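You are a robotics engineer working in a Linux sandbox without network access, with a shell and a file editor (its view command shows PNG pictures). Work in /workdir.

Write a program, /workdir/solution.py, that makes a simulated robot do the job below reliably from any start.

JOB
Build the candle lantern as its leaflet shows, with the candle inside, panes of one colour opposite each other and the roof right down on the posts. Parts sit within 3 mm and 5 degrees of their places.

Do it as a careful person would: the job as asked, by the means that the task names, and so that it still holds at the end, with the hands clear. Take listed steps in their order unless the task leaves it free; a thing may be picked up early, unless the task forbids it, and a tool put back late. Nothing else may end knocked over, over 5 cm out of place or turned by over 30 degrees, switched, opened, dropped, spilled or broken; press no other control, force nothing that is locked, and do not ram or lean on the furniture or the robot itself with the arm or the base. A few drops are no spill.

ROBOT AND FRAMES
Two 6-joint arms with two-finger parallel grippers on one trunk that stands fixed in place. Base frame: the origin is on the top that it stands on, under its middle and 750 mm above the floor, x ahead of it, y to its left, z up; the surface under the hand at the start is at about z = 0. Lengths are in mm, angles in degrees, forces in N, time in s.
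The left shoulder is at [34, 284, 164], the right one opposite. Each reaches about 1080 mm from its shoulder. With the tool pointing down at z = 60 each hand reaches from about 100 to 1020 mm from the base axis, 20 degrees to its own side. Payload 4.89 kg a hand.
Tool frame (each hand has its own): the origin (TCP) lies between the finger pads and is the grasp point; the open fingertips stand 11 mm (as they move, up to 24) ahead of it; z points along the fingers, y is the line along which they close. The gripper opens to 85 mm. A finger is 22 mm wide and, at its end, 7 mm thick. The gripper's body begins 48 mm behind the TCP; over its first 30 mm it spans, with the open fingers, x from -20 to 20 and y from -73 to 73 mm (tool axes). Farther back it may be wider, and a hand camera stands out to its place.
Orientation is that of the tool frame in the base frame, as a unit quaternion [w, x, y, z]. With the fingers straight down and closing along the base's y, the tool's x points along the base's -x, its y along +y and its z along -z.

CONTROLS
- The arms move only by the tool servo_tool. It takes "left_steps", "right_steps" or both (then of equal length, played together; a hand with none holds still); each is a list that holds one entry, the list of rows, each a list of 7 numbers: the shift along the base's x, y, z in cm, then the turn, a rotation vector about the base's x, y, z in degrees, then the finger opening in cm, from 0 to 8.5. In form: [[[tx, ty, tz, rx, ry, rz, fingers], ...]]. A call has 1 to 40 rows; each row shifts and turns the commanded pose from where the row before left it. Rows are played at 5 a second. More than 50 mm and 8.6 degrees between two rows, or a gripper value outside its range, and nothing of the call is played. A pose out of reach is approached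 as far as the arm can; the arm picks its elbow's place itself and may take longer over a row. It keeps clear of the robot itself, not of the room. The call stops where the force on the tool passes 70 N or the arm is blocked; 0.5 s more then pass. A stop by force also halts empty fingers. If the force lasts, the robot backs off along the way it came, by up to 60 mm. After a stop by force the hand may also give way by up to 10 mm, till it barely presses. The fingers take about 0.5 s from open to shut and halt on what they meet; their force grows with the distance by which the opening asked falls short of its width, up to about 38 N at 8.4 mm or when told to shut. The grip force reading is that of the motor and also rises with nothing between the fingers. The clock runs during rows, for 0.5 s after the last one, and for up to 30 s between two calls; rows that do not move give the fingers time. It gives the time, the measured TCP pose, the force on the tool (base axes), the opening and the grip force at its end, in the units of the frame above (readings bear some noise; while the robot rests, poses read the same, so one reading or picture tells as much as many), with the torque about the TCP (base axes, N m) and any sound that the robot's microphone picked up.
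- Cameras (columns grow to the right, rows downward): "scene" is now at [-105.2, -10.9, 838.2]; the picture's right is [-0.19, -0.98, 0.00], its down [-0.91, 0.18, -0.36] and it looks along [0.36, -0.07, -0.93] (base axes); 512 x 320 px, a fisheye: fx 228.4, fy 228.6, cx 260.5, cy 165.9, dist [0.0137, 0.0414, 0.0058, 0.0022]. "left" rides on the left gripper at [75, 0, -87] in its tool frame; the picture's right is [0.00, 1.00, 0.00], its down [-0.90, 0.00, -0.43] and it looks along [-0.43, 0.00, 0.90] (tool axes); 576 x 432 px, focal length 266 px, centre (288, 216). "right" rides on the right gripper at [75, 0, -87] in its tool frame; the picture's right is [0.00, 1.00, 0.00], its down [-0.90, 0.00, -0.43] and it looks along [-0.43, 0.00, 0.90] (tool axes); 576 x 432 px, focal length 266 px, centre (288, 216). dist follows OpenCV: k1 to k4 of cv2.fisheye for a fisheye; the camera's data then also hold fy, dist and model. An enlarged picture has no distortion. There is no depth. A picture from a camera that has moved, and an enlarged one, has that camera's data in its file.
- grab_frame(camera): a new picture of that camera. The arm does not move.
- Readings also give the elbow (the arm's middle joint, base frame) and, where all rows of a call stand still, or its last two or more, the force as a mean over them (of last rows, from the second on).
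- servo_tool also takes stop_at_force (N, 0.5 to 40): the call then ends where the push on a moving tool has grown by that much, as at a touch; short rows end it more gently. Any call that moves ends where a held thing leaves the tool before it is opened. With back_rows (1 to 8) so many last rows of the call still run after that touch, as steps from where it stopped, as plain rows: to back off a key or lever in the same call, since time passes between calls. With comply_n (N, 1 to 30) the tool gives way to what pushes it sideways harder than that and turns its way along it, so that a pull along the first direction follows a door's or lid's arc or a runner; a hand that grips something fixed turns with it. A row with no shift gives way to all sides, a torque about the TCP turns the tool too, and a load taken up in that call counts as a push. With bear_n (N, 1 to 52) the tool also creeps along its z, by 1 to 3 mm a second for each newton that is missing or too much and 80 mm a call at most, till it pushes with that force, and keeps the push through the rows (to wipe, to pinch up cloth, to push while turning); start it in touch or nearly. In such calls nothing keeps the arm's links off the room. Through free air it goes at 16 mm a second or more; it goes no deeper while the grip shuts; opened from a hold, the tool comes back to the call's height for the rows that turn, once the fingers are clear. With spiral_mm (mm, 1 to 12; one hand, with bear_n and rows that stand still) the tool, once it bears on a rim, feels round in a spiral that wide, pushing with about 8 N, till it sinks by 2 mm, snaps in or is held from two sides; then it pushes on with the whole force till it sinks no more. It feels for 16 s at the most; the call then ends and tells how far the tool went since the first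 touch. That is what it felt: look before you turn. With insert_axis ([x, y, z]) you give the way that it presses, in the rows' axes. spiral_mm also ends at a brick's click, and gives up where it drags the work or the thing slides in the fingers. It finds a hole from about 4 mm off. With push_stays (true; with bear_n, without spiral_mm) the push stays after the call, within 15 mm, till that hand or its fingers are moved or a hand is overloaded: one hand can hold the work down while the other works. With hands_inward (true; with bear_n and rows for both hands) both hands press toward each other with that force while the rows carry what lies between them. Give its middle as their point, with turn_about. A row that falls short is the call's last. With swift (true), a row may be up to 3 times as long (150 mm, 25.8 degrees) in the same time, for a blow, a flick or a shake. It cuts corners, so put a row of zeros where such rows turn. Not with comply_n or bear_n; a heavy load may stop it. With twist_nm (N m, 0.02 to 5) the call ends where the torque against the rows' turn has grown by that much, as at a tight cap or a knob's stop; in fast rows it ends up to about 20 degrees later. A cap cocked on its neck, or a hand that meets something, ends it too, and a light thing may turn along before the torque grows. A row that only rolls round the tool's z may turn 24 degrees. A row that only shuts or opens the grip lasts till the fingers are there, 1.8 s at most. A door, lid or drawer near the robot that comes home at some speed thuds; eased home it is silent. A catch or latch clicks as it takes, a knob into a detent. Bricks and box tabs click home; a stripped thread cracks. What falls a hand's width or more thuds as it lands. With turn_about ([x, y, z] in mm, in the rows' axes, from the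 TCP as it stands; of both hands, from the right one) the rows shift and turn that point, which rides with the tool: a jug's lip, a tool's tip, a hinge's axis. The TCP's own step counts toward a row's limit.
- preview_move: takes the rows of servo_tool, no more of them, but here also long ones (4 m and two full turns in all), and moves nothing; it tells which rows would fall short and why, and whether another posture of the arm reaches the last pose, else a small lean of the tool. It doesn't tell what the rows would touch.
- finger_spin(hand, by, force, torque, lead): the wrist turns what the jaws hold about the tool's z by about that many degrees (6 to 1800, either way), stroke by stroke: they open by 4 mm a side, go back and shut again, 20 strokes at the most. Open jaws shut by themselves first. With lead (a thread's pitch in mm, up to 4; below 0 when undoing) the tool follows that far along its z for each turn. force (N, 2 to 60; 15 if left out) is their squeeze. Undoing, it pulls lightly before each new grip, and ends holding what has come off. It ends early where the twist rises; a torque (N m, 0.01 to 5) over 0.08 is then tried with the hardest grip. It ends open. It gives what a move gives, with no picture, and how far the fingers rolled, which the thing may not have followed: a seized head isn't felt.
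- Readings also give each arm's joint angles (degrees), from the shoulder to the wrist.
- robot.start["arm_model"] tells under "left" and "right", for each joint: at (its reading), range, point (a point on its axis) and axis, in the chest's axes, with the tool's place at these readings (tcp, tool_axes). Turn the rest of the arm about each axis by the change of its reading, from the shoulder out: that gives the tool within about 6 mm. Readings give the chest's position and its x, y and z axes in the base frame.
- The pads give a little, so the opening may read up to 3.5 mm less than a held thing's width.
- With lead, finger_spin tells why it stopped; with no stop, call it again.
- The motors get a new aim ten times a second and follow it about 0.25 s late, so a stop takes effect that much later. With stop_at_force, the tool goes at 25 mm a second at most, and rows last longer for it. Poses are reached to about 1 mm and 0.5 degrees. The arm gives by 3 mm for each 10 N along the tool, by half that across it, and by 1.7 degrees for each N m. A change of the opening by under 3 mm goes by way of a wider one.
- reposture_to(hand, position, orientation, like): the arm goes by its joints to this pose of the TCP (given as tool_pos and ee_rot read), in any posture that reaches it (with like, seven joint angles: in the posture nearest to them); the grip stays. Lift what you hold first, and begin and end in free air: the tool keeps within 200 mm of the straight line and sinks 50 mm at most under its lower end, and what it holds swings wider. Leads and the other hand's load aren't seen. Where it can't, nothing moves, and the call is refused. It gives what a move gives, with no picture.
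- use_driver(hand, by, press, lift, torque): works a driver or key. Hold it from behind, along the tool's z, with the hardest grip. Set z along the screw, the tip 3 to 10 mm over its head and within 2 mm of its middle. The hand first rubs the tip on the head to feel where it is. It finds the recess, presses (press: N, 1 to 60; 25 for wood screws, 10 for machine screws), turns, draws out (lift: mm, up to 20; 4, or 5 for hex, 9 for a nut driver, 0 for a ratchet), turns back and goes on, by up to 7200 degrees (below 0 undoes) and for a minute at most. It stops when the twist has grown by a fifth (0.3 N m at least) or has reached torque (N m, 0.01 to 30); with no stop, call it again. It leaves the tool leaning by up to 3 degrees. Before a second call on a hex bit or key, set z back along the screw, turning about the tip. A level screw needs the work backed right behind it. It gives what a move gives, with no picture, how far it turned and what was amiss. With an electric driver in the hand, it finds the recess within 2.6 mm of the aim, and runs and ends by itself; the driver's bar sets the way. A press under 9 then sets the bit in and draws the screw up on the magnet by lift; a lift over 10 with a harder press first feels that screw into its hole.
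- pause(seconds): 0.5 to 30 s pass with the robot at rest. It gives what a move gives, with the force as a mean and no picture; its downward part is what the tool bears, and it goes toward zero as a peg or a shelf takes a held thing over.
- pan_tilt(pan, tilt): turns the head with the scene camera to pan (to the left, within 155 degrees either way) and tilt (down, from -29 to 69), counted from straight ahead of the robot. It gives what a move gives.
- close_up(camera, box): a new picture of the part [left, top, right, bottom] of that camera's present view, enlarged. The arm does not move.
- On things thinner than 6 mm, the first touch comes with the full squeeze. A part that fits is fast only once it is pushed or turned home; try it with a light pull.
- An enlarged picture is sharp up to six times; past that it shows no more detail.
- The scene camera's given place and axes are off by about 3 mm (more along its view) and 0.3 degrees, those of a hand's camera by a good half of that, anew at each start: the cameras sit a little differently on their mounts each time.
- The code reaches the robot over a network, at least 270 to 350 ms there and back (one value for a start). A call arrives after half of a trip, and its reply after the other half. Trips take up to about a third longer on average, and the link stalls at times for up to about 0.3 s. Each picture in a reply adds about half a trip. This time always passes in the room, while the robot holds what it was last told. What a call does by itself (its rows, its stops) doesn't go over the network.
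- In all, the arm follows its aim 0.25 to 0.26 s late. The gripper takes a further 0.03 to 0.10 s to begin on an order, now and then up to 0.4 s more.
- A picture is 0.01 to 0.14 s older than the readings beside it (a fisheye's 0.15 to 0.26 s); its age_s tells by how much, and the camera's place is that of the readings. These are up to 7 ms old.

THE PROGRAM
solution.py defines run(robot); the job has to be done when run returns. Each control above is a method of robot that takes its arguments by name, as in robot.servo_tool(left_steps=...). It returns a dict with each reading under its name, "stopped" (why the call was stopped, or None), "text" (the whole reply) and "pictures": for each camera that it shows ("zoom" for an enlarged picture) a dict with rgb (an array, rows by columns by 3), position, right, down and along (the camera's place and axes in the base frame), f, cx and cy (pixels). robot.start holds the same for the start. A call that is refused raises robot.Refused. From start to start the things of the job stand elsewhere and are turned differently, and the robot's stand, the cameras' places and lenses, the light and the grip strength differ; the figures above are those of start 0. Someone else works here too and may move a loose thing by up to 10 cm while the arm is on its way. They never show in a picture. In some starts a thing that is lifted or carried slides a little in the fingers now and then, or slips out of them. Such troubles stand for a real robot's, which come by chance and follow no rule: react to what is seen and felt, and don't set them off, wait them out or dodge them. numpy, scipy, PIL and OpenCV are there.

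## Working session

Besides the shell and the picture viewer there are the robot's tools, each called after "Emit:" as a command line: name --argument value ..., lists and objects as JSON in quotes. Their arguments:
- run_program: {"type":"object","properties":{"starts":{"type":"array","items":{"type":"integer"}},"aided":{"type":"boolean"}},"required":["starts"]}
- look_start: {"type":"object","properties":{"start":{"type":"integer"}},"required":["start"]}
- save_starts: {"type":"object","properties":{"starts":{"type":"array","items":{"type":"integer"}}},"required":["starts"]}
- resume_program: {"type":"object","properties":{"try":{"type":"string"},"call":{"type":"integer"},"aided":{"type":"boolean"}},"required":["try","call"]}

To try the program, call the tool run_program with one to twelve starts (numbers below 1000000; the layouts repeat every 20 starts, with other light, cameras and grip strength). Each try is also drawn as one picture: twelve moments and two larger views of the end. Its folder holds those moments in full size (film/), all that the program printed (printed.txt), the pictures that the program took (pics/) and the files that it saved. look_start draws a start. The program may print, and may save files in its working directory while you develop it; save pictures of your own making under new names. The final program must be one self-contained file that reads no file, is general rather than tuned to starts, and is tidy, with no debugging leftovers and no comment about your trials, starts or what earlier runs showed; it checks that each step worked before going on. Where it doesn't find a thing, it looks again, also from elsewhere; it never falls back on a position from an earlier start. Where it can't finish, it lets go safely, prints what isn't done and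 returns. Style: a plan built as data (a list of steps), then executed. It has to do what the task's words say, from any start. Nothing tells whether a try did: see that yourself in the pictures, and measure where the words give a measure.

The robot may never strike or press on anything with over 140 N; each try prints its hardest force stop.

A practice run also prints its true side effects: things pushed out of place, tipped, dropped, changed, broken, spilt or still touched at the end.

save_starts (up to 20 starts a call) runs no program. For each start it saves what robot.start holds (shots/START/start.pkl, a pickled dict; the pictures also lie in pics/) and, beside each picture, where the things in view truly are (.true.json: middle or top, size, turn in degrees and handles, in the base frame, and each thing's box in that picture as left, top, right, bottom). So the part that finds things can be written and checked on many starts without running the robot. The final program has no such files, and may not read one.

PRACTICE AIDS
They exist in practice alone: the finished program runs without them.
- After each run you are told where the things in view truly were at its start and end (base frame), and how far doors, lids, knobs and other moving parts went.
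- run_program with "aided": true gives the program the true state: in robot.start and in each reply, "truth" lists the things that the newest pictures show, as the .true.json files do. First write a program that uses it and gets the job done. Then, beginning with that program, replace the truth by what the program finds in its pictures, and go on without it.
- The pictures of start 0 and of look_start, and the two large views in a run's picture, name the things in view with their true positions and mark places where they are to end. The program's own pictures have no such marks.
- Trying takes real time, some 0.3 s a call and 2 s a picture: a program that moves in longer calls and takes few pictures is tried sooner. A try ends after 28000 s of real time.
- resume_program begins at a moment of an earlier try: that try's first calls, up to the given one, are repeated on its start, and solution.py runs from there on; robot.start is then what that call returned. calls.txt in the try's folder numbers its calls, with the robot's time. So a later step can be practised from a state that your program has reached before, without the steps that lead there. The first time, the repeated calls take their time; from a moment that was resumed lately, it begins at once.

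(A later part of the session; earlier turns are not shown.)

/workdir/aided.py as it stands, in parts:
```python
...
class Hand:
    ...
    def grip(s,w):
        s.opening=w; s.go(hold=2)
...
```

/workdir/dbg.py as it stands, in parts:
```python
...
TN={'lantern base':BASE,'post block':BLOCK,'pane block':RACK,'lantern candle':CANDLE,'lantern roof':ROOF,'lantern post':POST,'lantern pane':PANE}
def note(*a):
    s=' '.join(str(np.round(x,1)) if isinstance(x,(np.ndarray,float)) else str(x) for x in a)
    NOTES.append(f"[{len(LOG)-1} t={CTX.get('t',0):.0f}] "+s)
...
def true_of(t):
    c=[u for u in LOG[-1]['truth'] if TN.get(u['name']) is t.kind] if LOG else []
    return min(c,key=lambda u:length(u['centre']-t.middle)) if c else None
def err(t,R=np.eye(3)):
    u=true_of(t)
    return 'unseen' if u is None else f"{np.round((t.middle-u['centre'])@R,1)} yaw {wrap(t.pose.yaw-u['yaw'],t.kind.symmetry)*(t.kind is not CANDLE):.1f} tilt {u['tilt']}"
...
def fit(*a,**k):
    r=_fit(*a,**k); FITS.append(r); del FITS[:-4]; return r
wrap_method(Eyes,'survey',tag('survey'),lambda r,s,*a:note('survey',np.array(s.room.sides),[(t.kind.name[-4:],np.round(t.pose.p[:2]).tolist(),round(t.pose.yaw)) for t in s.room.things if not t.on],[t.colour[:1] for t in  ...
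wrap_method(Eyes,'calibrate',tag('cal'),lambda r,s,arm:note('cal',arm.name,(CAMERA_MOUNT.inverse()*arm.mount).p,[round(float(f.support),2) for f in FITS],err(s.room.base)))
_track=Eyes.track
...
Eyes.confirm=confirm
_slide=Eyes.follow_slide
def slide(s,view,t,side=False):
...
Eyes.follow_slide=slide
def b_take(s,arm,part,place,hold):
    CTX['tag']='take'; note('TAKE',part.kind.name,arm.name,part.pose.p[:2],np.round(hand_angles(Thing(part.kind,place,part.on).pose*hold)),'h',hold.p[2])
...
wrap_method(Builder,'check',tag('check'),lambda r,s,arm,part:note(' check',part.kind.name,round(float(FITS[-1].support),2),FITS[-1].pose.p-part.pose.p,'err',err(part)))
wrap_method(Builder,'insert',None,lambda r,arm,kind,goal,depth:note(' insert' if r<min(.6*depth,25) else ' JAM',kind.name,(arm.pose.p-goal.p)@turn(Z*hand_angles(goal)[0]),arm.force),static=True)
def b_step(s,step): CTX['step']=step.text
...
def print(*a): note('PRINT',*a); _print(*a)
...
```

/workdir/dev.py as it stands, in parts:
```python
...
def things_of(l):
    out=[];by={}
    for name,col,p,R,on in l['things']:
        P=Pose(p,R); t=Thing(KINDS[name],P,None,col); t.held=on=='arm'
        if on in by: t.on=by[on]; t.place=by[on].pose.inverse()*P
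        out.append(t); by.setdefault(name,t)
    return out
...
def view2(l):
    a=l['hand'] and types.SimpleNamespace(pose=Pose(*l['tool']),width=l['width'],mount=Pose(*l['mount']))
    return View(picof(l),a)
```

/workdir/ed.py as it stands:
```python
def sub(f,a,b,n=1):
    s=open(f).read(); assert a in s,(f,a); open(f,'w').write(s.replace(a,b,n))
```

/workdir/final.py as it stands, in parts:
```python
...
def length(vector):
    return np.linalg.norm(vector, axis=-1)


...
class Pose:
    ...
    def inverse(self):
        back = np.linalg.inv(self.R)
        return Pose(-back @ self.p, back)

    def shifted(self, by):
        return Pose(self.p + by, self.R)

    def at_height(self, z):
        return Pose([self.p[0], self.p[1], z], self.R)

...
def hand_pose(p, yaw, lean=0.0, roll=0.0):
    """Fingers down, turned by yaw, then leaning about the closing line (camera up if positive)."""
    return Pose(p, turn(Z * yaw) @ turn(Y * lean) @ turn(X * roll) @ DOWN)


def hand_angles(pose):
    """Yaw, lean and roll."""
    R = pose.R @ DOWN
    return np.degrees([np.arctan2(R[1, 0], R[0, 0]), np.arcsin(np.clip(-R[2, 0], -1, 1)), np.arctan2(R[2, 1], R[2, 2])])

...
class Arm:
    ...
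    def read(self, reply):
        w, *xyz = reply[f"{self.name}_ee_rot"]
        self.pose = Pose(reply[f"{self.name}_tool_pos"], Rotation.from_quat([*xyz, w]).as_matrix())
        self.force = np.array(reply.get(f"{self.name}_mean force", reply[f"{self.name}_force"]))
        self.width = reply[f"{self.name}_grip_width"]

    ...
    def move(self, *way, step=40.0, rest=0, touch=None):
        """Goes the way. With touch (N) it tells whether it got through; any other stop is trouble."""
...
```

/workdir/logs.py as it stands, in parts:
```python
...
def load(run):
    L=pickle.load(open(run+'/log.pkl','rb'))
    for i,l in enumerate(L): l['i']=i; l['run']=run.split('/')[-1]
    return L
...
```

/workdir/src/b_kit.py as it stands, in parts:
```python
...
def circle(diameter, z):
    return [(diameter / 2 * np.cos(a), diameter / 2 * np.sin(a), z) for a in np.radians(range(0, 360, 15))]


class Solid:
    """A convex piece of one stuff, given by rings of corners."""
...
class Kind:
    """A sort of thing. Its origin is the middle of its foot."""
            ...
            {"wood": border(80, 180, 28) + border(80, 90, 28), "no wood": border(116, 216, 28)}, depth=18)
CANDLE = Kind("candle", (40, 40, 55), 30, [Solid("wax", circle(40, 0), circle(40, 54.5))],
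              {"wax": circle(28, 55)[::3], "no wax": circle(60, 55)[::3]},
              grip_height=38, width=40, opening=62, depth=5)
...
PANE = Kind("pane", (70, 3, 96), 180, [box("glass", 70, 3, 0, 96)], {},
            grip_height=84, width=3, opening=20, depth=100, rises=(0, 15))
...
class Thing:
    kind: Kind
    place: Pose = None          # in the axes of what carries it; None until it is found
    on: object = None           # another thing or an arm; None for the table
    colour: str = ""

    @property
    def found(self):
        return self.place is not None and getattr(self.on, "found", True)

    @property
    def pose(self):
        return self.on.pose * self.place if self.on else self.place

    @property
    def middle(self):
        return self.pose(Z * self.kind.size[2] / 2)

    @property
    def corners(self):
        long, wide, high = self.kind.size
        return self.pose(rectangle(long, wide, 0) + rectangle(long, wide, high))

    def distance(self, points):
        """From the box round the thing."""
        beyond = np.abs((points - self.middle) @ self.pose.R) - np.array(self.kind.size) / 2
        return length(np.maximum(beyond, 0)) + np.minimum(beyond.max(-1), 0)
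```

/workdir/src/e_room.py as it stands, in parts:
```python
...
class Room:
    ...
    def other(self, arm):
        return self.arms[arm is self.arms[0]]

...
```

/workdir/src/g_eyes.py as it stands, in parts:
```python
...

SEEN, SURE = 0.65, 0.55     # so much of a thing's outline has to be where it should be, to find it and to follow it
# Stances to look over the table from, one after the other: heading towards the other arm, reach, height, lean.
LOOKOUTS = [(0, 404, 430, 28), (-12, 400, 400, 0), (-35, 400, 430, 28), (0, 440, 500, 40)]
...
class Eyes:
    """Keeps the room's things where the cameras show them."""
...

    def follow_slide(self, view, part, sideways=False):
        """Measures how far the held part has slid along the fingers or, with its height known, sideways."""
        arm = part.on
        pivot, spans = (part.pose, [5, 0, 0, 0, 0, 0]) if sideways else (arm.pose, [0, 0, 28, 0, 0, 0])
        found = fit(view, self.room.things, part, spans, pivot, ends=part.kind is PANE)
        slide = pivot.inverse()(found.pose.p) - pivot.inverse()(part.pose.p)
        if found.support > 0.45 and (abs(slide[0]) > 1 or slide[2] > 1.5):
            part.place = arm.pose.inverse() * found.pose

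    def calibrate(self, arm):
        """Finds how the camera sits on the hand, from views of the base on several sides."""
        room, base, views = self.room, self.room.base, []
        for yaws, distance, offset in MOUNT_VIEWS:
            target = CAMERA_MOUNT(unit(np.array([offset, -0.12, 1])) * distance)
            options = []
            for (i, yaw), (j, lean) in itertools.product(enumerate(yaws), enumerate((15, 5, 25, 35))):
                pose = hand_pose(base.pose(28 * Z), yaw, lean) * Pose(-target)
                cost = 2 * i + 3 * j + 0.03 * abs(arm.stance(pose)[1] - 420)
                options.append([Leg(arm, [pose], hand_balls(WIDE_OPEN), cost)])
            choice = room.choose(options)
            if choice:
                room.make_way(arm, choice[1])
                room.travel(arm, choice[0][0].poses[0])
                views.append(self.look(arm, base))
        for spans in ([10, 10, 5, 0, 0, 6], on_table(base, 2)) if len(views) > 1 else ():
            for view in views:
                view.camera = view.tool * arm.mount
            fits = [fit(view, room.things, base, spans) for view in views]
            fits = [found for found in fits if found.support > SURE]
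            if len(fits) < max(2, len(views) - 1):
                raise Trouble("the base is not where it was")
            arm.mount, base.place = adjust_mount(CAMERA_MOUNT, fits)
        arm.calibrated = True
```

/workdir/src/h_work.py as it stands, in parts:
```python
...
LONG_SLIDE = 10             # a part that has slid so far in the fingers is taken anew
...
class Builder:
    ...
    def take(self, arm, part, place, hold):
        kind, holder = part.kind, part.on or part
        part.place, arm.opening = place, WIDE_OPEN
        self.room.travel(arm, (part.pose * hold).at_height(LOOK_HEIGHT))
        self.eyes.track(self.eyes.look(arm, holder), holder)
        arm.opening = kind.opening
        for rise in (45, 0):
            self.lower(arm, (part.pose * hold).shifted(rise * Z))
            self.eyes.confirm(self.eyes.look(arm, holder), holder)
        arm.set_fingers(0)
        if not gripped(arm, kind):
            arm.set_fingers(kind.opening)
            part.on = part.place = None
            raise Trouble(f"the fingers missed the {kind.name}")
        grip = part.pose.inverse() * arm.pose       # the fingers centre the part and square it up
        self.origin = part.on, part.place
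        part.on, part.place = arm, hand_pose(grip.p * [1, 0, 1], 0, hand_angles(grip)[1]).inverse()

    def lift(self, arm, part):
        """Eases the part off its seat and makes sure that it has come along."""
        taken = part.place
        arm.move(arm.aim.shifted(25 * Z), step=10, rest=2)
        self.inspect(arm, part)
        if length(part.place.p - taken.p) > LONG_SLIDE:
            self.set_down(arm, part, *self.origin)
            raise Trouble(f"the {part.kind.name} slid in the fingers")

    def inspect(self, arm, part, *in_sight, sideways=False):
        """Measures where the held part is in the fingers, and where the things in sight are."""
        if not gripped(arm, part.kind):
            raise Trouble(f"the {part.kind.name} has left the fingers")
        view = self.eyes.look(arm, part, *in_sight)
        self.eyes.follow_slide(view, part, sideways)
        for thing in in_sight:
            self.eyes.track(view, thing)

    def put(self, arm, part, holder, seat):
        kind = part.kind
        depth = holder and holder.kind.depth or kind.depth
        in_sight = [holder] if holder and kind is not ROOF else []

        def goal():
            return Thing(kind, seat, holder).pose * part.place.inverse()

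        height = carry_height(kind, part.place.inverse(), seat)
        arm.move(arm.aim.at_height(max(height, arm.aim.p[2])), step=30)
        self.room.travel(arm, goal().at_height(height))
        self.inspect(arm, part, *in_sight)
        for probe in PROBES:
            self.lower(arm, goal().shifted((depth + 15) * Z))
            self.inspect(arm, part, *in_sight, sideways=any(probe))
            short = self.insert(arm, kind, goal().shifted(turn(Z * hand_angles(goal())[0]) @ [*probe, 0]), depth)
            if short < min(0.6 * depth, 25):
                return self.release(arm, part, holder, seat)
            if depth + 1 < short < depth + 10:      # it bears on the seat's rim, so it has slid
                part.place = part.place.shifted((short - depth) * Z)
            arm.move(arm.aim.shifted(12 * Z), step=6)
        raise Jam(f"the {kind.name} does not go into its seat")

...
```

```bash
cd /workdir; cat > /tmp/e.py <<'EOF'
from ed import sub
g='src/g_eyes.py'
s=open(g).read()
a=s.index('    def follow_slide'); b=s.index('    def calibrate')
s=s[:a]+'''    def follow_slide(self, view, part):
        """Measures how far the held part has slid along the fingers since it was taken."""
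        arm, kept, fits = part.on, part.place, []
        for slide in range(0, 37, 6):
            part.place = kept.at_height(part.taken + slide)
            fits.append(fit(view, self.room.things, part, [0, 0, 3.5, 0, 0, 0], arm.pose, ends=True))
        found = next(one for one in fits if one.contrast >= 0.65 * max(other.contrast for other in fits))
        slide = arm.pose.inverse()(found.pose.p)[2] - part.taken
        part.place = kept.at_height(part.taken + slide * (slide > 1.5)) if found.support > HELD else kept

    def follow_shift(self, view, part):
        """Measures how far the held part has shifted along the fingers' pads."""
        found = fit(view, self.room.things, part, [5, 0, 0, 0, 0, 0], ends=part.kind is PANE)
        if found.support > HELD and length(found.pose.p - part.pose.p) > 1:
            part.place = part.on.pose.inverse() * found.pose

'''+s[b:]
s=s.replace('''SEEN, SURE = 0.65, 0.55     # so much of a thing's outline has to be where it should be, to find it and to follow it
''','''# So much of a thing's outline has to be where it should be: to find it, to follow it, and to follow it in the hand.
SEEN, SURE, HELD = 0.65, 0.55, 0.45
''')
open(g,'w').write(s)
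h='src/h_work.py'
sub(h,'''        part.on, part.place = arm, hand_pose(grip.p * [1, 0, 1], 0, hand_angles(grip)[1]).inverse()
''','''        part.on, part.place = arm, hand_pose(grip.p * [1, 0, 1], 0, hand_angles(grip)[1]).inverse()
        part.taken = part.place.p[2]
''')
sub(h,'''        taken = part.place
        arm.move(arm.aim.shifted(25''','''        arm.move(arm.aim.shifted(25''')
sub(h,"if length(part.place.p - taken.p) > LONG_SLIDE:","if part.place.p[2] - part.taken > LONG_SLIDE:")
sub(h,"        self.eyes.follow_slide(view, part, sideways)\n","        (self.eyes.follow_shift if sideways else self.eyes.follow_slide)(view, part)\n")
sub(h,"short < min(0.6 * depth, 25)","short < min(0.7 * depth, 25)")
k='src/b_kit.py'
sub(k,'''CANDLE = Kind("candle", (40, 40, 55), 30, [Solid("wax", circle(40, 0), circle(40, 54.5))],''','''CANDLE = Kind("candle", (40, 40, 55), 30,
              [Solid("wax", circle(37, 0), circle(40, 1.5), circle(40, 54.5), circle(39, 55))],''')
sub(k,'''    colour: str = ""

    @property
    def found''','''    colour: str = ""
    taken: float = 0            # how far along the fingers its foot was when they shut

    @property
    def found''')
d='dbg.py'
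s=open(d).read()
a=s.index('_slide=Eyes.follow_slide'); b=s.index('def b_take')
s=s[:a]+'''def _wrapslide(name):
    f0=getattr(Eyes,name)
    def slide(s,view,t):
        u=true_of(t); R=view.tool.R; e0=u and (u['centre']-t.middle)@R; p=t.pose.p; f0(s,view,t)
        F=FITS[-7:] if name=='follow_slide' else FITS[-1:]
        f=next(o for o in F if o.contrast>=.65*max(q.contrast for q in F))
        note(' slide'+'L'*(CTX['tag']=='lift'),t.kind.name,'lean',round(hand_angles(view.tool)[1]),'true',e0,'tilt',u and u['tilt'],'fit',((f.pose.p-p)@R)[::2],round(float(f.support),2),'used',float(length(t.pose.p-p)),'w',t.on.width)
    setattr(Eyes,name,slide)
_wrapslide('follow_slide'); _wrapslide('follow_shift')
'''+s[b:]
s=s.replace('del FITS[:-4]','del FITS[:-7]').replace('for f in FITS],err(s.room.base)','for f in FITS[-4:]],err(s.room.base)').replace('min(.6*depth,25)','min(.7*depth,25)')
open(d,'w').write(s)
EOF
PYTHONPATH=. python3 /tmp/e.py && ./mk.sh
cat > t33.py <<'EOF'
exec(open('dev.py').read())
import sys
R=sorted(sum((glob.glob('runs/'+a) for a in sys.argv[2:]),[]))[int(sys.argv[1])::2]
D={}
for r in R:
    taken=None
    for l in load(r):
        if l['tag'] not in('lift','put'): continue
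        T=things_of(l); part=[t for t in T if t.held][0]; v=view2(l)
        arm=types.SimpleNamespace(pose=v.tool); part.place=v.tool.inverse()*part.place; part.on=arm
        if l['tag']=='lift': taken=part.place.p[2]
        if taken is None: continue
        part.taken=taken
        c=[u for u in l['truth'] if TN.get(u['name']) is part.kind]
        if not c: continue
        u=min(c,key=lambda u:length(u['centre']-part.middle))
        true=((u['centre']-part.middle)@v.tool.R)[2]+part.place.p[2]-taken
        E=Eyes.__new__(Eyes); E.room=types.SimpleNamespace(things=T); t0=time.process_time(); E.follow_slide(v,part)
        s=part.place.p[2]-taken; D.setdefault(part.kind.name+part.colour,[]).append((s-true,time.process_time()-t0))
        if abs(s-true)>2.8 or true>8: print(l['run'][-8:],l['i'],l['tag'],part.kind.name,part.colour,round(true,1),round(s,1))
for k,v in D.items(): v=np.array(v); print(' ==',k,len(v),np.percentile(v[:,0],[0,5,50,95,100]).round(1),v[:,1].mean().round(2))
EOF
(python3 t33.py 0 '023_*' 019_start110 019_start117 > /tmp/a0 2>&1 & python3 t33.py 1 '023_*' 019_start110 019_start117 > /tmp/a1 2>&1; wait); cat /tmp/a0 /tmp/a1
```

```text
 1300  7867 65135 final.py
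start101 62 lift pane amber 16.3 18.4
start101 63 put pane amber 26.2 27.4
start101 64 put pane amber 25.8 29.5
start111 35 lift post  23.0 22.0
start111 36 put post  22.3 22.3
start111 37 put post  23.0 22.2
start123 61 lift pane amber 24.2 25.2
start123 62 put pane amber 24.0 26.3
start123 63 put pane amber 24.4 25.2
 == candle 18 [-0.4 -0.4  0.2  0.5  0.8] 0.25
 == post 72 [-1.3 -1.  -0.   0.5  0.6] 0.4
 == paneamber 36 [-0.6 -0.5  0.1  2.1  3.7] 0.24
 == paneblue 36 [-0.7 -0.6  0.1  1.3  1.8] 0.21
 == roof 18 [-0.4 -0.3  0.2  0.4  0.7] 0.34
start110 14 lift candle  24.7 24.3
start110 23 put candle  9.4 7.9
start112 21 lift post  23.9 24.5
 == candle 19 [-1.5 -1.2 -0.   1.3  1.6] 0.27
 == post 74 [-1.6 -0.6  0.   0.7  0.7] 0.39
 == paneamber 36 [-0.6 -0.5  0.1  0.7  0.7] 0.21
 == paneblue 36 [-0.9 -0.6 -0.   0.4  0.5] 0.23
 == roof 18 [-0.5 -0.3  0.3  0.7  1. ] 0.32
```

Emit:
run_program --starts '[121,124,125,126,128,129,133,136,137,140,142,143]' --aided true

```text
start 121: the program ran to its end; ended at 229 s after 147 calls; force stops 0; side effects: none; picture: runs/024_start121/film.png
truly, at the start (base frame, mm): lantern base middle [224.0, -156.0, 14.0], turned 69.0 degrees; lantern post middle [409.0, 89.0, 69.0], turned -99.0 degrees; lantern post middle [418.0, 148.0, 69.0], turned -99.0 degrees; lantern post middle [359.0, 157.0, 69.0], turned -99.0 degrees; lantern post middle [349.0, 98.0, 69.0], turned -99.0 degrees; lantern pane middle [236.0, -364.0, 56.0], turned -67.0 degrees; lantern pane middle [325.0, -327.0, 56.0], turned -67.0 degrees; lantern pane middle [280.0, -345.0, 56.0], turned -67.0 degrees; lantern candle middle [22.0, -205.0, 28.0], turned -174.0 degrees; lantern roof middle [244.0, 40.0, 32.0], turned -174.0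 degrees; post block middle [384.0, 123.0, 14.0], turned -99.0 degrees; lantern leaflet middle [509.0, -206.0, 133.0], turned -81.0 degrees; pane block middle [258.0, -354.0, 13.0], turned -67.0 degrees
truly, at the end (base frame, mm): lantern base middle [224.0, -156.0, 14.0], turned 69.0 degrees; lantern post middle [409.0, 89.0, 69.0], turned -99.0 degrees; lantern post middle [418.0, 148.0, 69.0], turned -99.0 degrees; lantern post middle [359.0, 157.0, 69.0], turned -99.0 degrees; lantern post middle [349.0, 98.0, 69.0], turned -99.0 degrees; lantern pane middle [192.0, -382.0, 56.0], turned -67.0 degrees; lantern pane middle [236.0, -364.0, 56.0], turned -67.0 degrees; lantern pane middle [325.0, -327.0, 56.0], turned -67.0 degrees; lantern pane middle [280.0, -345.0, 56.0], turned -67.0 degrees; lantern candle middle [30.0, -278.0, 28.0], turned -176.0 degrees; lantern roof middle [244.0, 40.0, 32.0], turned -174.0 degrees; wick rod middle [319.0, 316.0, 71.0], turned 90.0 degrees; wick rod middle [317.0, 372.0, 71.0], turned 90.0 degrees; wick rod middle [263.0, 318.0, 71.0], turned 90.0 degrees; wick rod middle [261.0, 372.0, 71.0], turned 90.0 degrees; lantern leaflet middle [509.0, -206.0, 133.0], turned -81.0 degrees
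candle into the round recess: the candle has moved
candle into the round recess: no arm had room for it
candle into the round recess: no arm had room for it
candle into the round recess: no arm had room for it
candle into the round recess: no arm had room for it
candle into the round recess: no arm had room for it
Giving up, as it failed 6 times. Not done: candle into the round recess; post 1 into a corner socket; post 2 into a corner socket; post 3 into a corner socket; post 4 into a corner socket; amber pane 1 between the posts; amber pane 2 between the posts; blue pane 1 between the posts; blue pane 2 between the posts; roof down on the posts

start 124: the program ran to its end; ended at 689 s after 390 calls; force stops 0; side effects: none; picture: runs/024_start124/film.png
truly, at the start (base frame, mm): lantern base middle [366.0, -112.0, 14.0], turned -26.0 degrees; lantern post middle [445.0, 103.0, 69.0], turned -66.0 degrees; lantern post middle [420.0, 157.0, 69.0], turned -66.0 degrees; lantern post middle [365.0, 133.0, 69.0], turned -66.0 degrees; lantern post middle [390.0, 78.0, 69.0], turned -66.0 degrees; lantern pane middle [331.0, -300.0, 56.0], turned -96.0 degrees; lantern pane middle [379.0, -305.0, 56.0], turned -96.0 degrees; lantern pane middle [475.0, -315.0, 56.0], turned -96.0 degrees; lantern pane middle [427.0, -310.0, 56.0], turned -96.0 degrees; lantern candle middle [240.0, -192.0, 28.0], turned -146.0 degrees; lantern roof middle [231.0, 112.0, 32.0], turned -84.0 degrees; wick rod middle [419.0, 316.0, 71.0], turned 90.0 degrees; pane block middle [403.0, -308.0, 13.0], turned -96.0 degrees; lantern leaflet middle [643.0, -101.0, 133.0], turned -88.0 degrees; wick rod middle [417.0, 372.0, 71.0], turned 90.0 degrees; wick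 rod middle [363.0, 318.0, 71.0], turned 90.0 degrees
truly, at the end (base frame, mm): lantern base middle [366.0, -112.0, 14.0], turned -26.0 degrees; lantern post middle [313.0, -130.0, 69.0], turned -116.0 degrees; lantern post middle [348.0, -58.0, 69.0], turned -117.0 degrees; lantern post middle [420.0, -94.0, 69.0], turned -115.0 degrees; lantern pane middle [331.0, -94.0, 76.0], turned -116.0 degrees; lantern candle middle [366.0, -112.0, 51.0], turned -166.0 degrees; lantern roof middle [367.0, -112.0, 152.0], turned -116.0 degrees; wick rod middle [419.0, 316.0, 71.0], turned 90.0 degrees; wick rod middle [417.0, 372.0, 71.0], turned 90.0 degrees; wick rod middle [363.0, 318.0, 71.0], turned 90.0 degrees; wick rod middle [361.0, 372.0, 71.0], turned 90.0 degrees; lantern leaflet middle [643.0, -101.0, 133.0], turned -88.0 degrees; rod block middle [390.0, 345.0, 20.0], turned -90.0 degrees; pane block middle [403.0, -308.0, 13.0], turned -96.0 degrees; post block middle [405.0, 118.0, 14.0], turned -66.0 degrees; thumb nut middle [270.0, 370.0, 8.0], turned 90.0 degrees
The lantern is built.

start 125: the program ran to its end; ended at 651 s after 370 calls; force stops 0; side effects: none; picture: runs/024_start125/film.png
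truly, at the start (base frame, mm): lantern base middle [402.0, -76.0, 14.0], turned -9.0 degrees; lantern post middle [401.0, 164.0, 69.0], turned -127.0 degrees; lantern post middle [437.0, 212.0, 69.0], turned -127.0 degrees; lantern post middle [388.0, 248.0, 69.0], turned -127.0 degrees; lantern post middle [353.0, 200.0, 69.0], turned -127.0 degrees; lantern pane middle [273.0, -253.0, 56.0], turned -78.0 degrees; lantern pane middle [320.0, -243.0, 56.0], turned -78.0 degrees; lantern pane middle [414.0, -223.0, 56.0], turned -78.0 degrees; lantern pane middle [367.0, -233.0, 56.0], turned -78.0 degrees; lantern candle middle [166.0, -104.0, 28.0], turned -80.0 degrees; lantern roof middle [102.0, 112.0, 32.0], turned -1.0 degrees; lantern leaflet middle [587.0, -10.0, 133.0], turned -91.0 degrees; post block middle [395.0, 206.0, 14.0], turned -127.0 degrees; wick rod middle [369.0, 416.0, 71.0], turned 90.0 degrees; wick rod middle [313.0, 418.0, 71.0], turned 90.0 degrees; pane block middle [343.0, -238.0, 13.0], turned -78.0 degrees
truly, at the end (base frame, mm): lantern base middle [402.0, -76.0, 14.0], turned -9.0 degrees; lantern post middle [356.0, -109.0, 69.0], turned -99.0 degrees; lantern post middle [434.0, -122.0, 69.0], turned -100.0 degrees; lantern post middle [448.0, -43.0, 69.0], turned -99.0 degrees; lantern post middle [369.0, -30.0, 69.0], turned -100.0 degrees; lantern pane middle [362.0, -70.0, 76.0], turned 81.0 degrees; lantern pane middle [395.0, -115.0, 76.0], turned -10.0 degrees; lantern pane middle [440.0, -83.0, 76.0], turned 81.0 degrees; lantern pane middle [407.0, -37.0, 76.0], turned -10.0 degrees; lantern candle middle [402.0, -77.0, 51.0], turned -84.0 degrees; lantern roof middle [402.0, -76.0, 152.0], turned -100.0 degrees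; wick rod middle [369.0, 416.0, 71.0], turned 90.0 degrees; lantern leaflet middle [587.0, -10.0, 133.0], turned -91.0 degrees; wick rod middle [313.0, 418.0, 71.0], turned 90.0 degrees; wick rod middle [367.0, 472.0, 71.0], turned 90.0 degrees; wick rod middle [311.0, 472.0, 71.0], turned 90.0 degrees
The lantern is built.

start 126: the program ran to its end; ended at 664 s after 384 calls; force stops 0; side effects: none; picture: runs/024_start126/film.png
truly, at the start (base frame, mm): lantern base middle [311.0, 25.0, 14.0], turned -13.0 degrees; lantern post middle [410.0, 225.0, 69.0], turned -59.0 degrees; lantern post middle [379.0, 277.0, 69.0], turned -59.0 degrees; lantern post middle [328.0, 245.0, 69.0], turned -59.0 degrees; lantern post middle [359.0, 194.0, 69.0], turned -59.0 degrees; lantern pane middle [334.0, -231.0, 56.0], turned -96.0 degrees; lantern pane middle [382.0, -236.0, 56.0], turned -96.0 degrees; lantern pane middle [477.0, -246.0, 56.0], turned -96.0 degrees; lantern pane middle [429.0, -241.0, 56.0], turned -96.0 degrees; lantern candle middle [251.0, -95.0, 28.0], turned 119.0 degrees; lantern roof middle [148.0, 70.0, 32.0], turned 106.0 degrees; lantern leaflet middle [625.0, -25.0, 133.0], turned -89.0 degrees; taper rack leaflet middle [639.0, 670.0, 133.0], turned -90.0 degrees; pane block middle [405.0, -238.0, 13.0], turned -96.0 degrees; rod block middle [390.0, 445.0, 20.0], turned -90.0 degrees; post block middle [369.0, 235.0, 14.0], turned -59.0 degrees
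truly, at the end (base frame, mm): lantern base middle [311.0, 25.0, 14.0], turned -13.0 degrees; lantern post middle [341.0, -23.0, 69.0], turned -103.0 degrees; lantern post middle [281.0, 73.0, 69.0], turned -103.0 degrees; lantern post middle [359.0, 56.0, 69.0], turned -103.0 degrees; lantern post middle [263.0, -5.0, 69.0], turned -102.0 degrees; lantern pane middle [272.0, 33.0, 76.0], turned -103.0 degrees; lantern pane middle [302.0, -14.0, 76.0], turned 168.0 degrees; lantern pane middle [350.0, 17.0, 76.0], turned -103.0 degrees; lantern pane middle [320.0, 64.0, 76.0], turned 168.0 degrees; lantern candle middle [311.0, 24.0, 51.0], turned 117.0 degrees; lantern roof middle [312.0, 25.0, 152.0], turned 77.0 degrees; wick rod middle [419.0, 416.0, 71.0], turned 90.0 degrees; wick rod middle [363.0, 418.0, 71.0], turned 90.0 degrees; wick rod middle [361.0, 472.0, 71.0], turned 90.0 degrees; post block middle [369.0, 235.0, 14.0], turned -59.0 degrees; lantern leaflet middle [625.0, -25.0, 133.0], turned -89.0 degrees
The lantern is built.

start 128: the program ran to its end; ended at 694 s after 390 calls; force stops 0; side effects: none; picture: runs/024_start128/film.png
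truly, at the start (base frame, mm): lantern base middle [289.0, -70.0, 14.0], turned 4.0 degrees; lantern post middle [415.0, 142.0, 69.0], turned -97.0 degrees; lantern post middle [422.0, 201.0, 69.0], turned -97.0 degrees; lantern post middle [363.0, 208.0, 69.0], turned -97.0 degrees; lantern post middle [356.0, 149.0, 69.0], turned -97.0 degrees; lantern pane middle [201.0, -330.0, 56.0], turned -63.0 degrees; lantern pane middle [243.0, -309.0, 56.0], turned -63.0 degrees; lantern pane middle [329.0, -265.0, 56.0], turned -63.0 degrees; lantern pane middle [286.0, -287.0, 56.0], turned -63.0 degrees; lantern candle middle [143.0, -149.0, 28.0], turned 76.0 degrees; lantern roof middle [182.0, 98.0, 32.0], turned -7.0 degrees; lantern leaflet middle [542.0, -173.0, 133.0], turned -76.0 degrees; post block middle [389.0, 175.0, 14.0], turned -97.0 degrees; pane block middle [265.0, -298.0, 13.0], turned -63.0 degrees; wick rod middle [369.0, 366.0, 71.0], turned 90.0 degrees; wick rod middle [313.0, 368.0, 71.0], turned 90.0 degrees
truly, at the end (base frame, mm): lantern base middle [289.0, -70.0, 14.0], turned 4.0 degrees; lantern post middle [332.0, -107.0, 69.0], turned -86.0 degrees; lantern post middle [252.0, -112.0, 69.0], turned -87.0 degrees; lantern post middle [246.0, -33.0, 69.0], turned -86.0 degrees; lantern post middle [326.0, -27.0, 69.0], turned -86.0 degrees; lantern pane middle [291.0, -110.0, 76.0], turned 4.0 degrees; lantern pane middle [249.0, -73.0, 76.0], turned 94.0 degrees; lantern candle middle [289.0, -69.0, 51.0], turned 175.0 degrees; lantern roof middle [290.0, -71.0, 152.0], turned 4.0 degrees; wick rod middle [369.0, 366.0, 71.0], turned 90.0 degrees; wick rod middle [367.0, 422.0, 71.0], turned 90.0 degrees; wick rod middle [313.0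, 368.0, 71.0], turned 90.0 degrees; wick rod middle [311.0, 422.0, 71.0], turned 90.0 degrees; lantern leaflet middle [542.0, -173.0, 133.0], turned -76.0 degrees; post block middle [389.0, 175.0, 14.0], turned -97.0 degrees; rod block middle [340.0, 395.0, 20.0], turned -90.0 degrees
The lantern is built.

start 129: the program ran to its end; ended at 652 s after 370 calls; force stops 0; side effects: none; picture: runs/024_start129/film.png
truly, at the start (base frame, mm): lantern base middle [412.0, -20.0, 14.0], turned 141.0 degrees; lantern post middle [433.0, 210.0, 69.0], turned -84.0 degrees; lantern post middle [427.0, 270.0, 69.0], turned -84.0 degrees; lantern post middle [368.0, 264.0, 69.0], turned -84.0 degrees; lantern post middle [374.0, 204.0, 69.0], turned -84.0 degrees; lantern pane middle [298.0, -194.0, 56.0], turned -109.0 degrees; lantern pane middle [343.0, -210.0, 56.0], turned -109.0 degrees; lantern pane middle [434.0, -242.0, 56.0], turned -109.0 degrees; lantern pane middle [388.0, -226.0, 56.0], turned -109.0 degrees; lantern candle middle [195.0, -4.0, 28.0], turned 58.0 degrees; lantern roof middle [210.0, 226.0, 32.0], turned -60.0 degrees; lantern leaflet middle [623.0, 13.0, 133.0], turned -85.0 degrees; pane block middle [366.0, -218.0, 13.0], turned -109.0 degrees; post block middle [400.0, 237.0, 14.0], turned -84.0 degrees; rod block middle [390.0, 445.0, 20.0], turned -90.0 degrees
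truly, at the end (base frame, mm): lantern base middle [412.0, -20.0, 14.0], turned 141.0 degrees; lantern post middle [418.0, -76.0, 69.0], turned -129.0 degrees; lantern post middle [468.0, -13.0, 69.0], turned -129.0 degrees; lantern post middle [406.0, 37.0, 69.0], turned -129.0 degrees; lantern post middle [356.0, -26.0, 69.0], turned -129.0 degrees; lantern pane middle [381.0, 6.0, 76.0], turned -129.0 degrees; lantern pane middle [387.0, -50.0, 76.0], turned 141.0 degrees; lantern pane middle [443.0, -45.0, 76.0], turned -129.0 degrees; lantern pane middle [436.0, 12.0, 76.0], turned 141.0 degrees; lantern candle middle [412.0, -19.0, 51.0], turned 67.0 degrees; lantern roof middle [412.0, -19.0, 152.0], turned -129.0 degrees; lantern leaflet middle [623.0, 13.0, 133.0], turned -85.0 degrees; pane block middle [366.0, -218.0, 13.0], turned -109.0 degrees; post block middle [400.0, 237.0, 14.0], turned -84.0 degrees
The lantern is built.

start 133: the program ran to its end; ended at 778 s after 438 calls; force stops 0; side effects: none; picture: runs/024_start133/film.png
truly, at the start (base frame, mm): lantern base middle [418.0, -29.0, 14.0], turned 152.0 degrees; lantern post middle [458.0, 223.0, 69.0], turned -68.0 degrees; lantern post middle [435.0, 279.0, 69.0], turned -68.0 degrees; lantern post middle [379.0, 256.0, 69.0], turned -68.0 degrees; lantern post middle [402.0, 200.0, 69.0], turned -68.0 degrees; lantern pane middle [276.0, -211.0, 56.0], turned -99.0 degrees; lantern pane middle [324.0, -219.0, 56.0], turned -99.0 degrees; lantern pane middle [418.0, -234.0, 56.0], turned -99.0 degrees; lantern pane middle [371.0, -226.0, 56.0], turned -99.0 degrees; lantern candle middle [259.0, 19.0, 28.0], turned 30.0 degrees; lantern roof middle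 [139.0, 91.0, 32.0], turned -149.0 degrees; lantern leaflet middle [629.0, -81.0, 133.0], turned -86.0 degrees; wick rod middle [419.0, 416.0, 71.0], turned 90.0 degrees; wick rod middle [417.0, 472.0, 71.0], turned 90.0 degrees; post block middle [418.0, 240.0, 14.0], turned -68.0 degrees; pane block middle [347.0, -222.0, 13.0], turned -99.0 degrees
truly, at the end (base frame, mm): lantern base middle [418.0, -29.0, 14.0], turned 152.0 degrees; lantern post middle [434.0, -83.0, 69.0], turned -118.0 degrees; lantern post middle [364.0, -45.0, 69.0], turned -118.0 degrees; lantern post middle [402.0, 26.0, 69.0], turned -118.0 degrees; lantern post middle [472.0, -12.0, 69.0], turned -118.0 degrees; lantern pane middle [383.0, -10.0, 76.0], turned -118.0 degrees; lantern pane middle [400.0, -64.0, 76.0], turned 152.0 degrees; lantern pane middle [453.0, -48.0, 76.0], turned -118.0 degrees; lantern pane middle [437.0, 7.0, 76.0], turned 152.0 degrees; lantern candle middle [417.0, -29.0, 51.0], turned 8.0 degrees; lantern roof middle [418.0, -28.0, 152.0], turned 151.0 degrees; lantern leaflet middle [629.0, -81.0, 133.0], turned -86.0 degrees; wick rod middle [363.0, 418.0, 71.0], turned 90.0 degrees; wick rod middle [419.0, 416.0, 71.0], turned 90.0 degrees; wick rod middle [361.0, 472.0, 71.0], turned 90.0 degrees; pane block middle [346.0, -222.0, 13.0], turned -99.0 degrees
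blue pane 1 between the posts: the pane slid in the fingers
blue pane 1 between the posts: the pane slid in the fingers
The lantern is built.

start 136: the program ran to its end; ended at 1207 s after 843 calls; force stops 0; side effects: none; picture: runs/024_start136/film.png
truly, at the start (base frame, mm): lantern base middle [401.0, -282.0, 14.0], turned 144.0 degrees; lantern post middle [451.0, -111.0, 69.0], turned -93.0 degrees; lantern post middle [454.0, -51.0, 69.0], turned -93.0 degrees; lantern post middle [394.0, -48.0, 69.0], turned -93.0 degrees; lantern post middle [391.0, -108.0, 69.0], turned -93.0 degrees; lantern pane middle [269.0, -553.0, 56.0], turned -66.0 degrees; lantern pane middle [313.0, -534.0, 56.0], turned -66.0 degrees; lantern pane middle [401.0, -495.0, 56.0], turned -66.0 degrees; lantern pane middle [357.0, -515.0, 56.0], turned -66.0 degrees; lantern candle middle [223.0, -273.0, 28.0], turned 58.0 degrees; lantern roof middle [93.0, -236.0, 32.0], turned 100.0 degrees; pane block middle [335.0, -524.0, 13.0], turned -66.0 degrees; wick rod middle [419.0, 116.0, 71.0], turned 90.0 degrees; wick rod middle [417.0, 172.0, 71.0], turned 90.0 degrees; wick rod middle [363.0, 118.0, 71.0], turned 90.0 degrees; lantern leaflet middle [619.0, -227.0, 133.0], turned -88.0 degrees
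truly, at the end (base frame, mm): lantern base middle [401.0, -282.0, 14.0], turned 144.0 degrees; lantern post middle [392.0, -226.0, 69.0], turned -125.0 degrees; lantern post middle [345.0, -291.0, 69.0], turned -126.0 degrees; lantern post middle [458.0, -274.0, 69.0], turned -126.0 degrees; lantern pane middle [424.0, -249.0, 76.0], turned -35.0 degrees; lantern pane middle [368.0, -259.0, 76.0], turned 54.0 degrees; lantern pane middle [377.0, -314.0, 76.0], turned -36.0 degrees; lantern candle middle [401.0, -282.0, 51.0], turned 9.0 degrees; lantern roof middle [425.0, -313.0, 156.0], turned -30.0 degrees; wick rod middle [361.0, 172.0, 71.0], turned 90.0 degrees; wick rod middle [417.0, 172.0, 71.0], turned 90.0 degrees; lantern leaflet middle [619.0, -227.0, 133.0], turned -88.0 degrees; wick rod middle [363.0, 118.0, 71.0], turned 90.0 degrees; wick rod middle [419.0, 116.0, 71.0], turned 90.0 degrees; post block middle [422.0, -80.0, 14.0], turned -93.0 degrees; pane block middle [335.0, -525.0, 13.0], turned -66.0 degrees
candle into the round recess: no clear way for the right arm
roof down on the posts: the roof has moved
roof down on the posts: no clear way for the right arm
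roof down on the posts: no clear way for the right arm
roof down on the posts: no clear way for the right arm
roof down on the posts: no clear way for the right arm
roof down on the posts: no clear way for the right arm
Giving up, as it failed 6 times. Not done: roof down on the posts
Clearing the right hand: no clear way for the right arm

start 137: the program ran to its end; ended at 660 s after 371 calls; force stops 0; side effects: none; picture: runs/024_start137/film.png
truly, at the start (base frame, mm): lantern base middle [426.0, -249.0, 14.0], turned -86.0 degrees; lantern post middle [444.0, -57.0, 69.0], turned -69.0 degrees; lantern post middle [423.0, -1.0, 69.0], turned -69.0 degrees; lantern post middle [366.0, -22.0, 69.0], turned -69.0 degrees; lantern post middle [387.0, -78.0, 69.0], turned -69.0 degrees; lantern pane middle [283.0, -437.0, 56.0], turned -108.0 degrees; lantern pane middle [374.0, -466.0, 56.0], turned -108.0 degrees; lantern pane middle [329.0, -452.0, 56.0], turned -108.0 degrees; lantern candle middle [264.0, -285.0, 28.0], turned -141.0 degrees; lantern roof middle [109.0, -153.0, 32.0], turned -57.0 degrees; post block middle [405.0, -39.0, 14.0], turned -69.0 degrees; lantern leaflet middle [631.0, -220.0, 133.0], turned -92.0 degrees; wick rod middle [419.0, 216.0, 71.0], turned 90.0 degrees; pane block middle [306.0, -444.0, 13.0], turned -108.0 degrees; wick rod middle [363.0, 218.0, 71.0], turned 90.0 degrees; wick rod middle [417.0, 272.0, 71.0], turned 90.0 degrees
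truly, at the end (base frame, mm): lantern base middle [426.0, -249.0, 14.0], turned -86.0 degrees; lantern post middle [383.0, -212.0, 69.0], turned -86.0 degrees; lantern post middle [389.0, -292.0, 69.0], turned -86.0 degrees; lantern post middle [463.0, -206.0, 69.0], turned -87.0 degrees; lantern post middle [469.0, -286.0, 69.0], turned -85.0 degrees; lantern pane middle [386.0, -253.0, 76.0], turned 94.0 degrees; lantern candle middle [426.0, -249.0, 51.0], turned -143.0 degrees; lantern roof middle [427.0, -248.0, 152.0], turned -86.0 degrees; wick rod middle [417.0, 272.0, 71.0], turned 90.0 degrees; wick rod middle [419.0, 216.0, 71.0], turned 90.0 degrees; wick rod middle [361.0, 272.0, 71.0], turned 90.0 degrees; wick rod middle [363.0, 218.0, 71.0], turned 90.0 degrees; lantern leaflet middle [631.0, -220.0, 133.0], turned -92.0 degrees; rod block middle [390.0, 245.0, 20.0], turned -90.0 degrees; post block middle [405.0, -40.0, 14.0], turned -70.0 degrees; taper rack leaflet middle [639.0, 470.0, 133.0], turned -90.0 degrees
The lantern is built.

start 140: the program ran to its end; ended at 732 s after 401 calls; force stops 0; side effects: none; picture: runs/024_start140/film.png
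truly, at the start (base frame, mm): lantern base middle [313.0, -35.0, 14.0], turned 158.0 degrees; lantern post middle [357.0, 99.0, 69.0], turned -91.0 degrees; lantern post middle [358.0, 159.0, 69.0], turned -91.0 degrees; lantern post middle [298.0, 159.0, 69.0], turned -91.0 degrees; lantern post middle [297.0, 99.0, 69.0], turned -91.0 degrees; lantern pane middle [225.0, -298.0, 56.0], turned -82.0 degrees; lantern pane middle [320.0, -286.0, 56.0], turned -82.0 degrees; lantern pane middle [272.0, -292.0, 56.0], turned -82.0 degrees; lantern candle middle [188.0, -136.0, 28.0], turned -6.0 degrees; lantern roof middle [154.0, 138.0, 32.0], turned 171.0 degrees; lantern leaflet middle [595.0, -34.0, 133.0], turned -89.0 degrees; post block middle [328.0, 129.0, 14.0], turned -91.0 degrees; pane block middle [249.0, -295.0, 13.0], turned -82.0 degrees
truly, at the end (base frame, mm): lantern base middle [314.0, -35.0, 14.0], turned 158.0 degrees; lantern post middle [336.0, -87.0, 69.0], turned -112.0 degrees; lantern post middle [262.0, -57.0, 69.0], turned -112.0 degrees; lantern post middle [291.0, 17.0, 69.0], turned -112.0 degrees; lantern post middle [365.0, -13.0, 69.0], turned -112.0 degrees; lantern pane middle [277.0, -20.0, 76.0], turned 68.0 degrees; lantern candle middle [313.0, -36.0, 51.0], turned -21.0 degrees; lantern roof middle [314.0, -35.0, 152.0], turned 68.0 degrees; wick rod middle [369.0, 366.0, 71.0], turned 90.0 degrees; wick rod middle [367.0, 422.0, 71.0], turned 90.0 degrees; wick rod middle [313.0, 368.0, 71.0], turned 90.0 degrees; wick rod middle [311.0, 422.0, 71.0], turned 90.0 degrees; post block middle [328.0, 129.0, 14.0], turned -91.0 degrees; lantern leaflet middle [595.0, -34.0, 133.0], turned -89.0 degrees; rod block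 middle [340.0, 395.0, 20.0], turned -90.0 degrees; pane block middle [248.0, -295.0, 13.0], turned -82.0 degrees
The lantern is built.

start 142: the program ran to its end; ended at 695 s after 393 calls; force stops 0; side effects: none; picture: runs/024_start142/film.png
truly, at the start (base frame, mm): lantern base middle [387.0, -57.0, 14.0], turned 111.0 degrees; lantern post middle [402.0, 104.0, 69.0], turned -80.0 degrees; lantern post middle [392.0, 163.0, 69.0], turned -80.0 degrees; lantern post middle [333.0, 153.0, 69.0], turned -80.0 degrees; lantern post middle [343.0, 94.0, 69.0], turned -80.0 degrees; lantern pane middle [310.0, -305.0, 56.0], turned -116.0 degrees; lantern pane middle [353.0, -326.0, 56.0], turned -116.0 degrees; lantern pane middle [440.0, -367.0, 56.0], turned -116.0 degrees; lantern pane middle [397.0, -347.0, 56.0], turned -116.0 degrees; lantern candle middle [200.0, -170.0, 28.0], turned 65.0 degrees; lantern roof middle [174.0, 33.0, 32.0], turned 38.0 degrees; lantern leaflet middle [610.0, -52.0, 133.0], turned -88.0 degrees; pane block middle [375.0, -336.0, 13.0], turned -116.0 degrees; wick rod middle [419.0, 316.0, 71.0], turned 90.0 degrees; post block middle [367.0, 128.0, 14.0], turned -80.0 degrees; wick rod middle [417.0, 372.0, 71.0], turned 90.0 degrees
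truly, at the end (base frame, mm): lantern base middle [387.0, -57.0, 14.0], turned 111.0 degrees; lantern post middle [439.0, -80.0, 69.0], turned -69.0 degrees; lantern post middle [336.0, -34.0, 69.0], turned -69.0 degrees; lantern post middle [364.0, -109.0, 69.0], turned -69.0 degrees; lantern post middle [410.0, -5.0, 69.0], turned -69.0 degrees; lantern pane middle [349.0, -71.0, 76.0], turned 111.0 degrees; lantern candle middle [387.0, -58.0, 51.0], turned 61.0 degrees; lantern roof middle [386.0, -56.0, 152.0], turned 21.0 degrees; wick rod middle [419.0, 316.0, 71.0], turned 90.0 degrees; wick rod middle [417.0, 372.0, 71.0], turned 90.0 degrees; wick rod middle [363.0, 318.0, 71.0], turned 90.0 degrees; wick rod middle [361.0, 372.0, 71.0], turned 90.0 degrees; lantern leaflet middle [610.0, -52.0, 133.0], turned -88.0 degrees; post block middle [368.0, 129.0, 14.0], turned -81.0 degrees; rod block middle [390.0, 345.0, 20.0], turned -90.0 degrees; thumb nut middle [270.0, 370.0, 8.0], turned 90.0 degrees
The lantern is built.

start 143: the program ran to its end; ended at 612 s after 348 calls; force stops 0; side effects: none; picture: runs/024_start143/film.png
truly, at the start (base frame, mm): lantern base middle [170.0, 19.0, 14.0], turned 77.0 degrees; lantern post middle [348.0, 179.0, 69.0], turned -85.0 degrees; lantern post middle [343.0, 239.0, 69.0], turned -85.0 degrees; lantern post middle [283.0, 234.0, 69.0], turned -85.0 degrees; lantern post middle [288.0, 174.0, 69.0], turned -85.0 degrees; lantern pane middle [171.0, -254.0, 56.0], turned -69.0 degrees; lantern pane middle [216.0, -236.0, 56.0], turned -69.0 degrees; lantern pane middle [305.0, -202.0, 56.0], turned -69.0 degrees; lantern pane middle [261.0, -219.0, 56.0], turned -69.0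 degrees; lantern candle middle [51.0, -165.0, 28.0], turned 172.0 degrees; lantern roof middle [174.0, 211.0, 32.0], turned 80.0 degrees; lantern leaflet middle [463.0, -86.0, 133.0], turned -91.0 degrees; post block middle [315.0, 206.0, 14.0], turned -85.0 degrees; pane block middle [238.0, -228.0, 13.0], turned -69.0 degrees; taper rack leaflet middle [489.0, 670.0, 133.0], turned -90.0 degrees; rod block middle [240.0, 445.0, 20.0], turned -90.0 degrees
truly, at the end (base frame, mm): lantern base middle [170.0, 19.0, 14.0], turned 77.0 degrees; lantern post middle [140.0, 67.0, 69.0], turned -104.0 degrees; lantern post middle [218.0, 49.0, 69.0], turned -103.0 degrees; lantern post middle [121.0, -11.0, 69.0], turned -103.0 degrees; lantern post middle [199.0, -29.0, 69.0], turned -104.0 degrees; lantern pane middle [209.0, 10.0, 76.0], turned -103.0 degrees; lantern pane middle [159.0, -19.0, 76.0], turned -13.0 degrees; lantern pane middle [130.0, 28.0, 76.0], turned 77.0 degrees; lantern pane middle [260.0, -219.0, 56.0], turned -69.0 degrees; lantern candle middle [169.0, 19.0, 51.0], turned -135.0 degrees; lantern roof middle [174.0, 211.0, 32.0], turned 80.0 degrees; pane block middle [238.0, -228.0, 13.0], turned -69.0 degrees; lantern leaflet middle [463.0, -86.0, 133.0], turned -91.0 degrees
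blue pane 2 between the posts: the pane slid in the fingers
blue pane 2 between the posts: the left arm stopped short: out of reach
blue pane 2 between the posts: the left arm stopped short: out of reach
blue pane 2 between the posts: the left arm stopped short: out of reach
blue pane 2 between the posts: the left arm stopped short: out of reach
blue pane 2 between the posts: the left arm stopped short: out of reach
Giving up, as it failed 6 times. Not done: blue pane 2 between the posts; roof down on the posts
Clearing the left hand: the left arm stopped short: out of reach
Clearing the left hand: the left arm stopped short: out of reach
```

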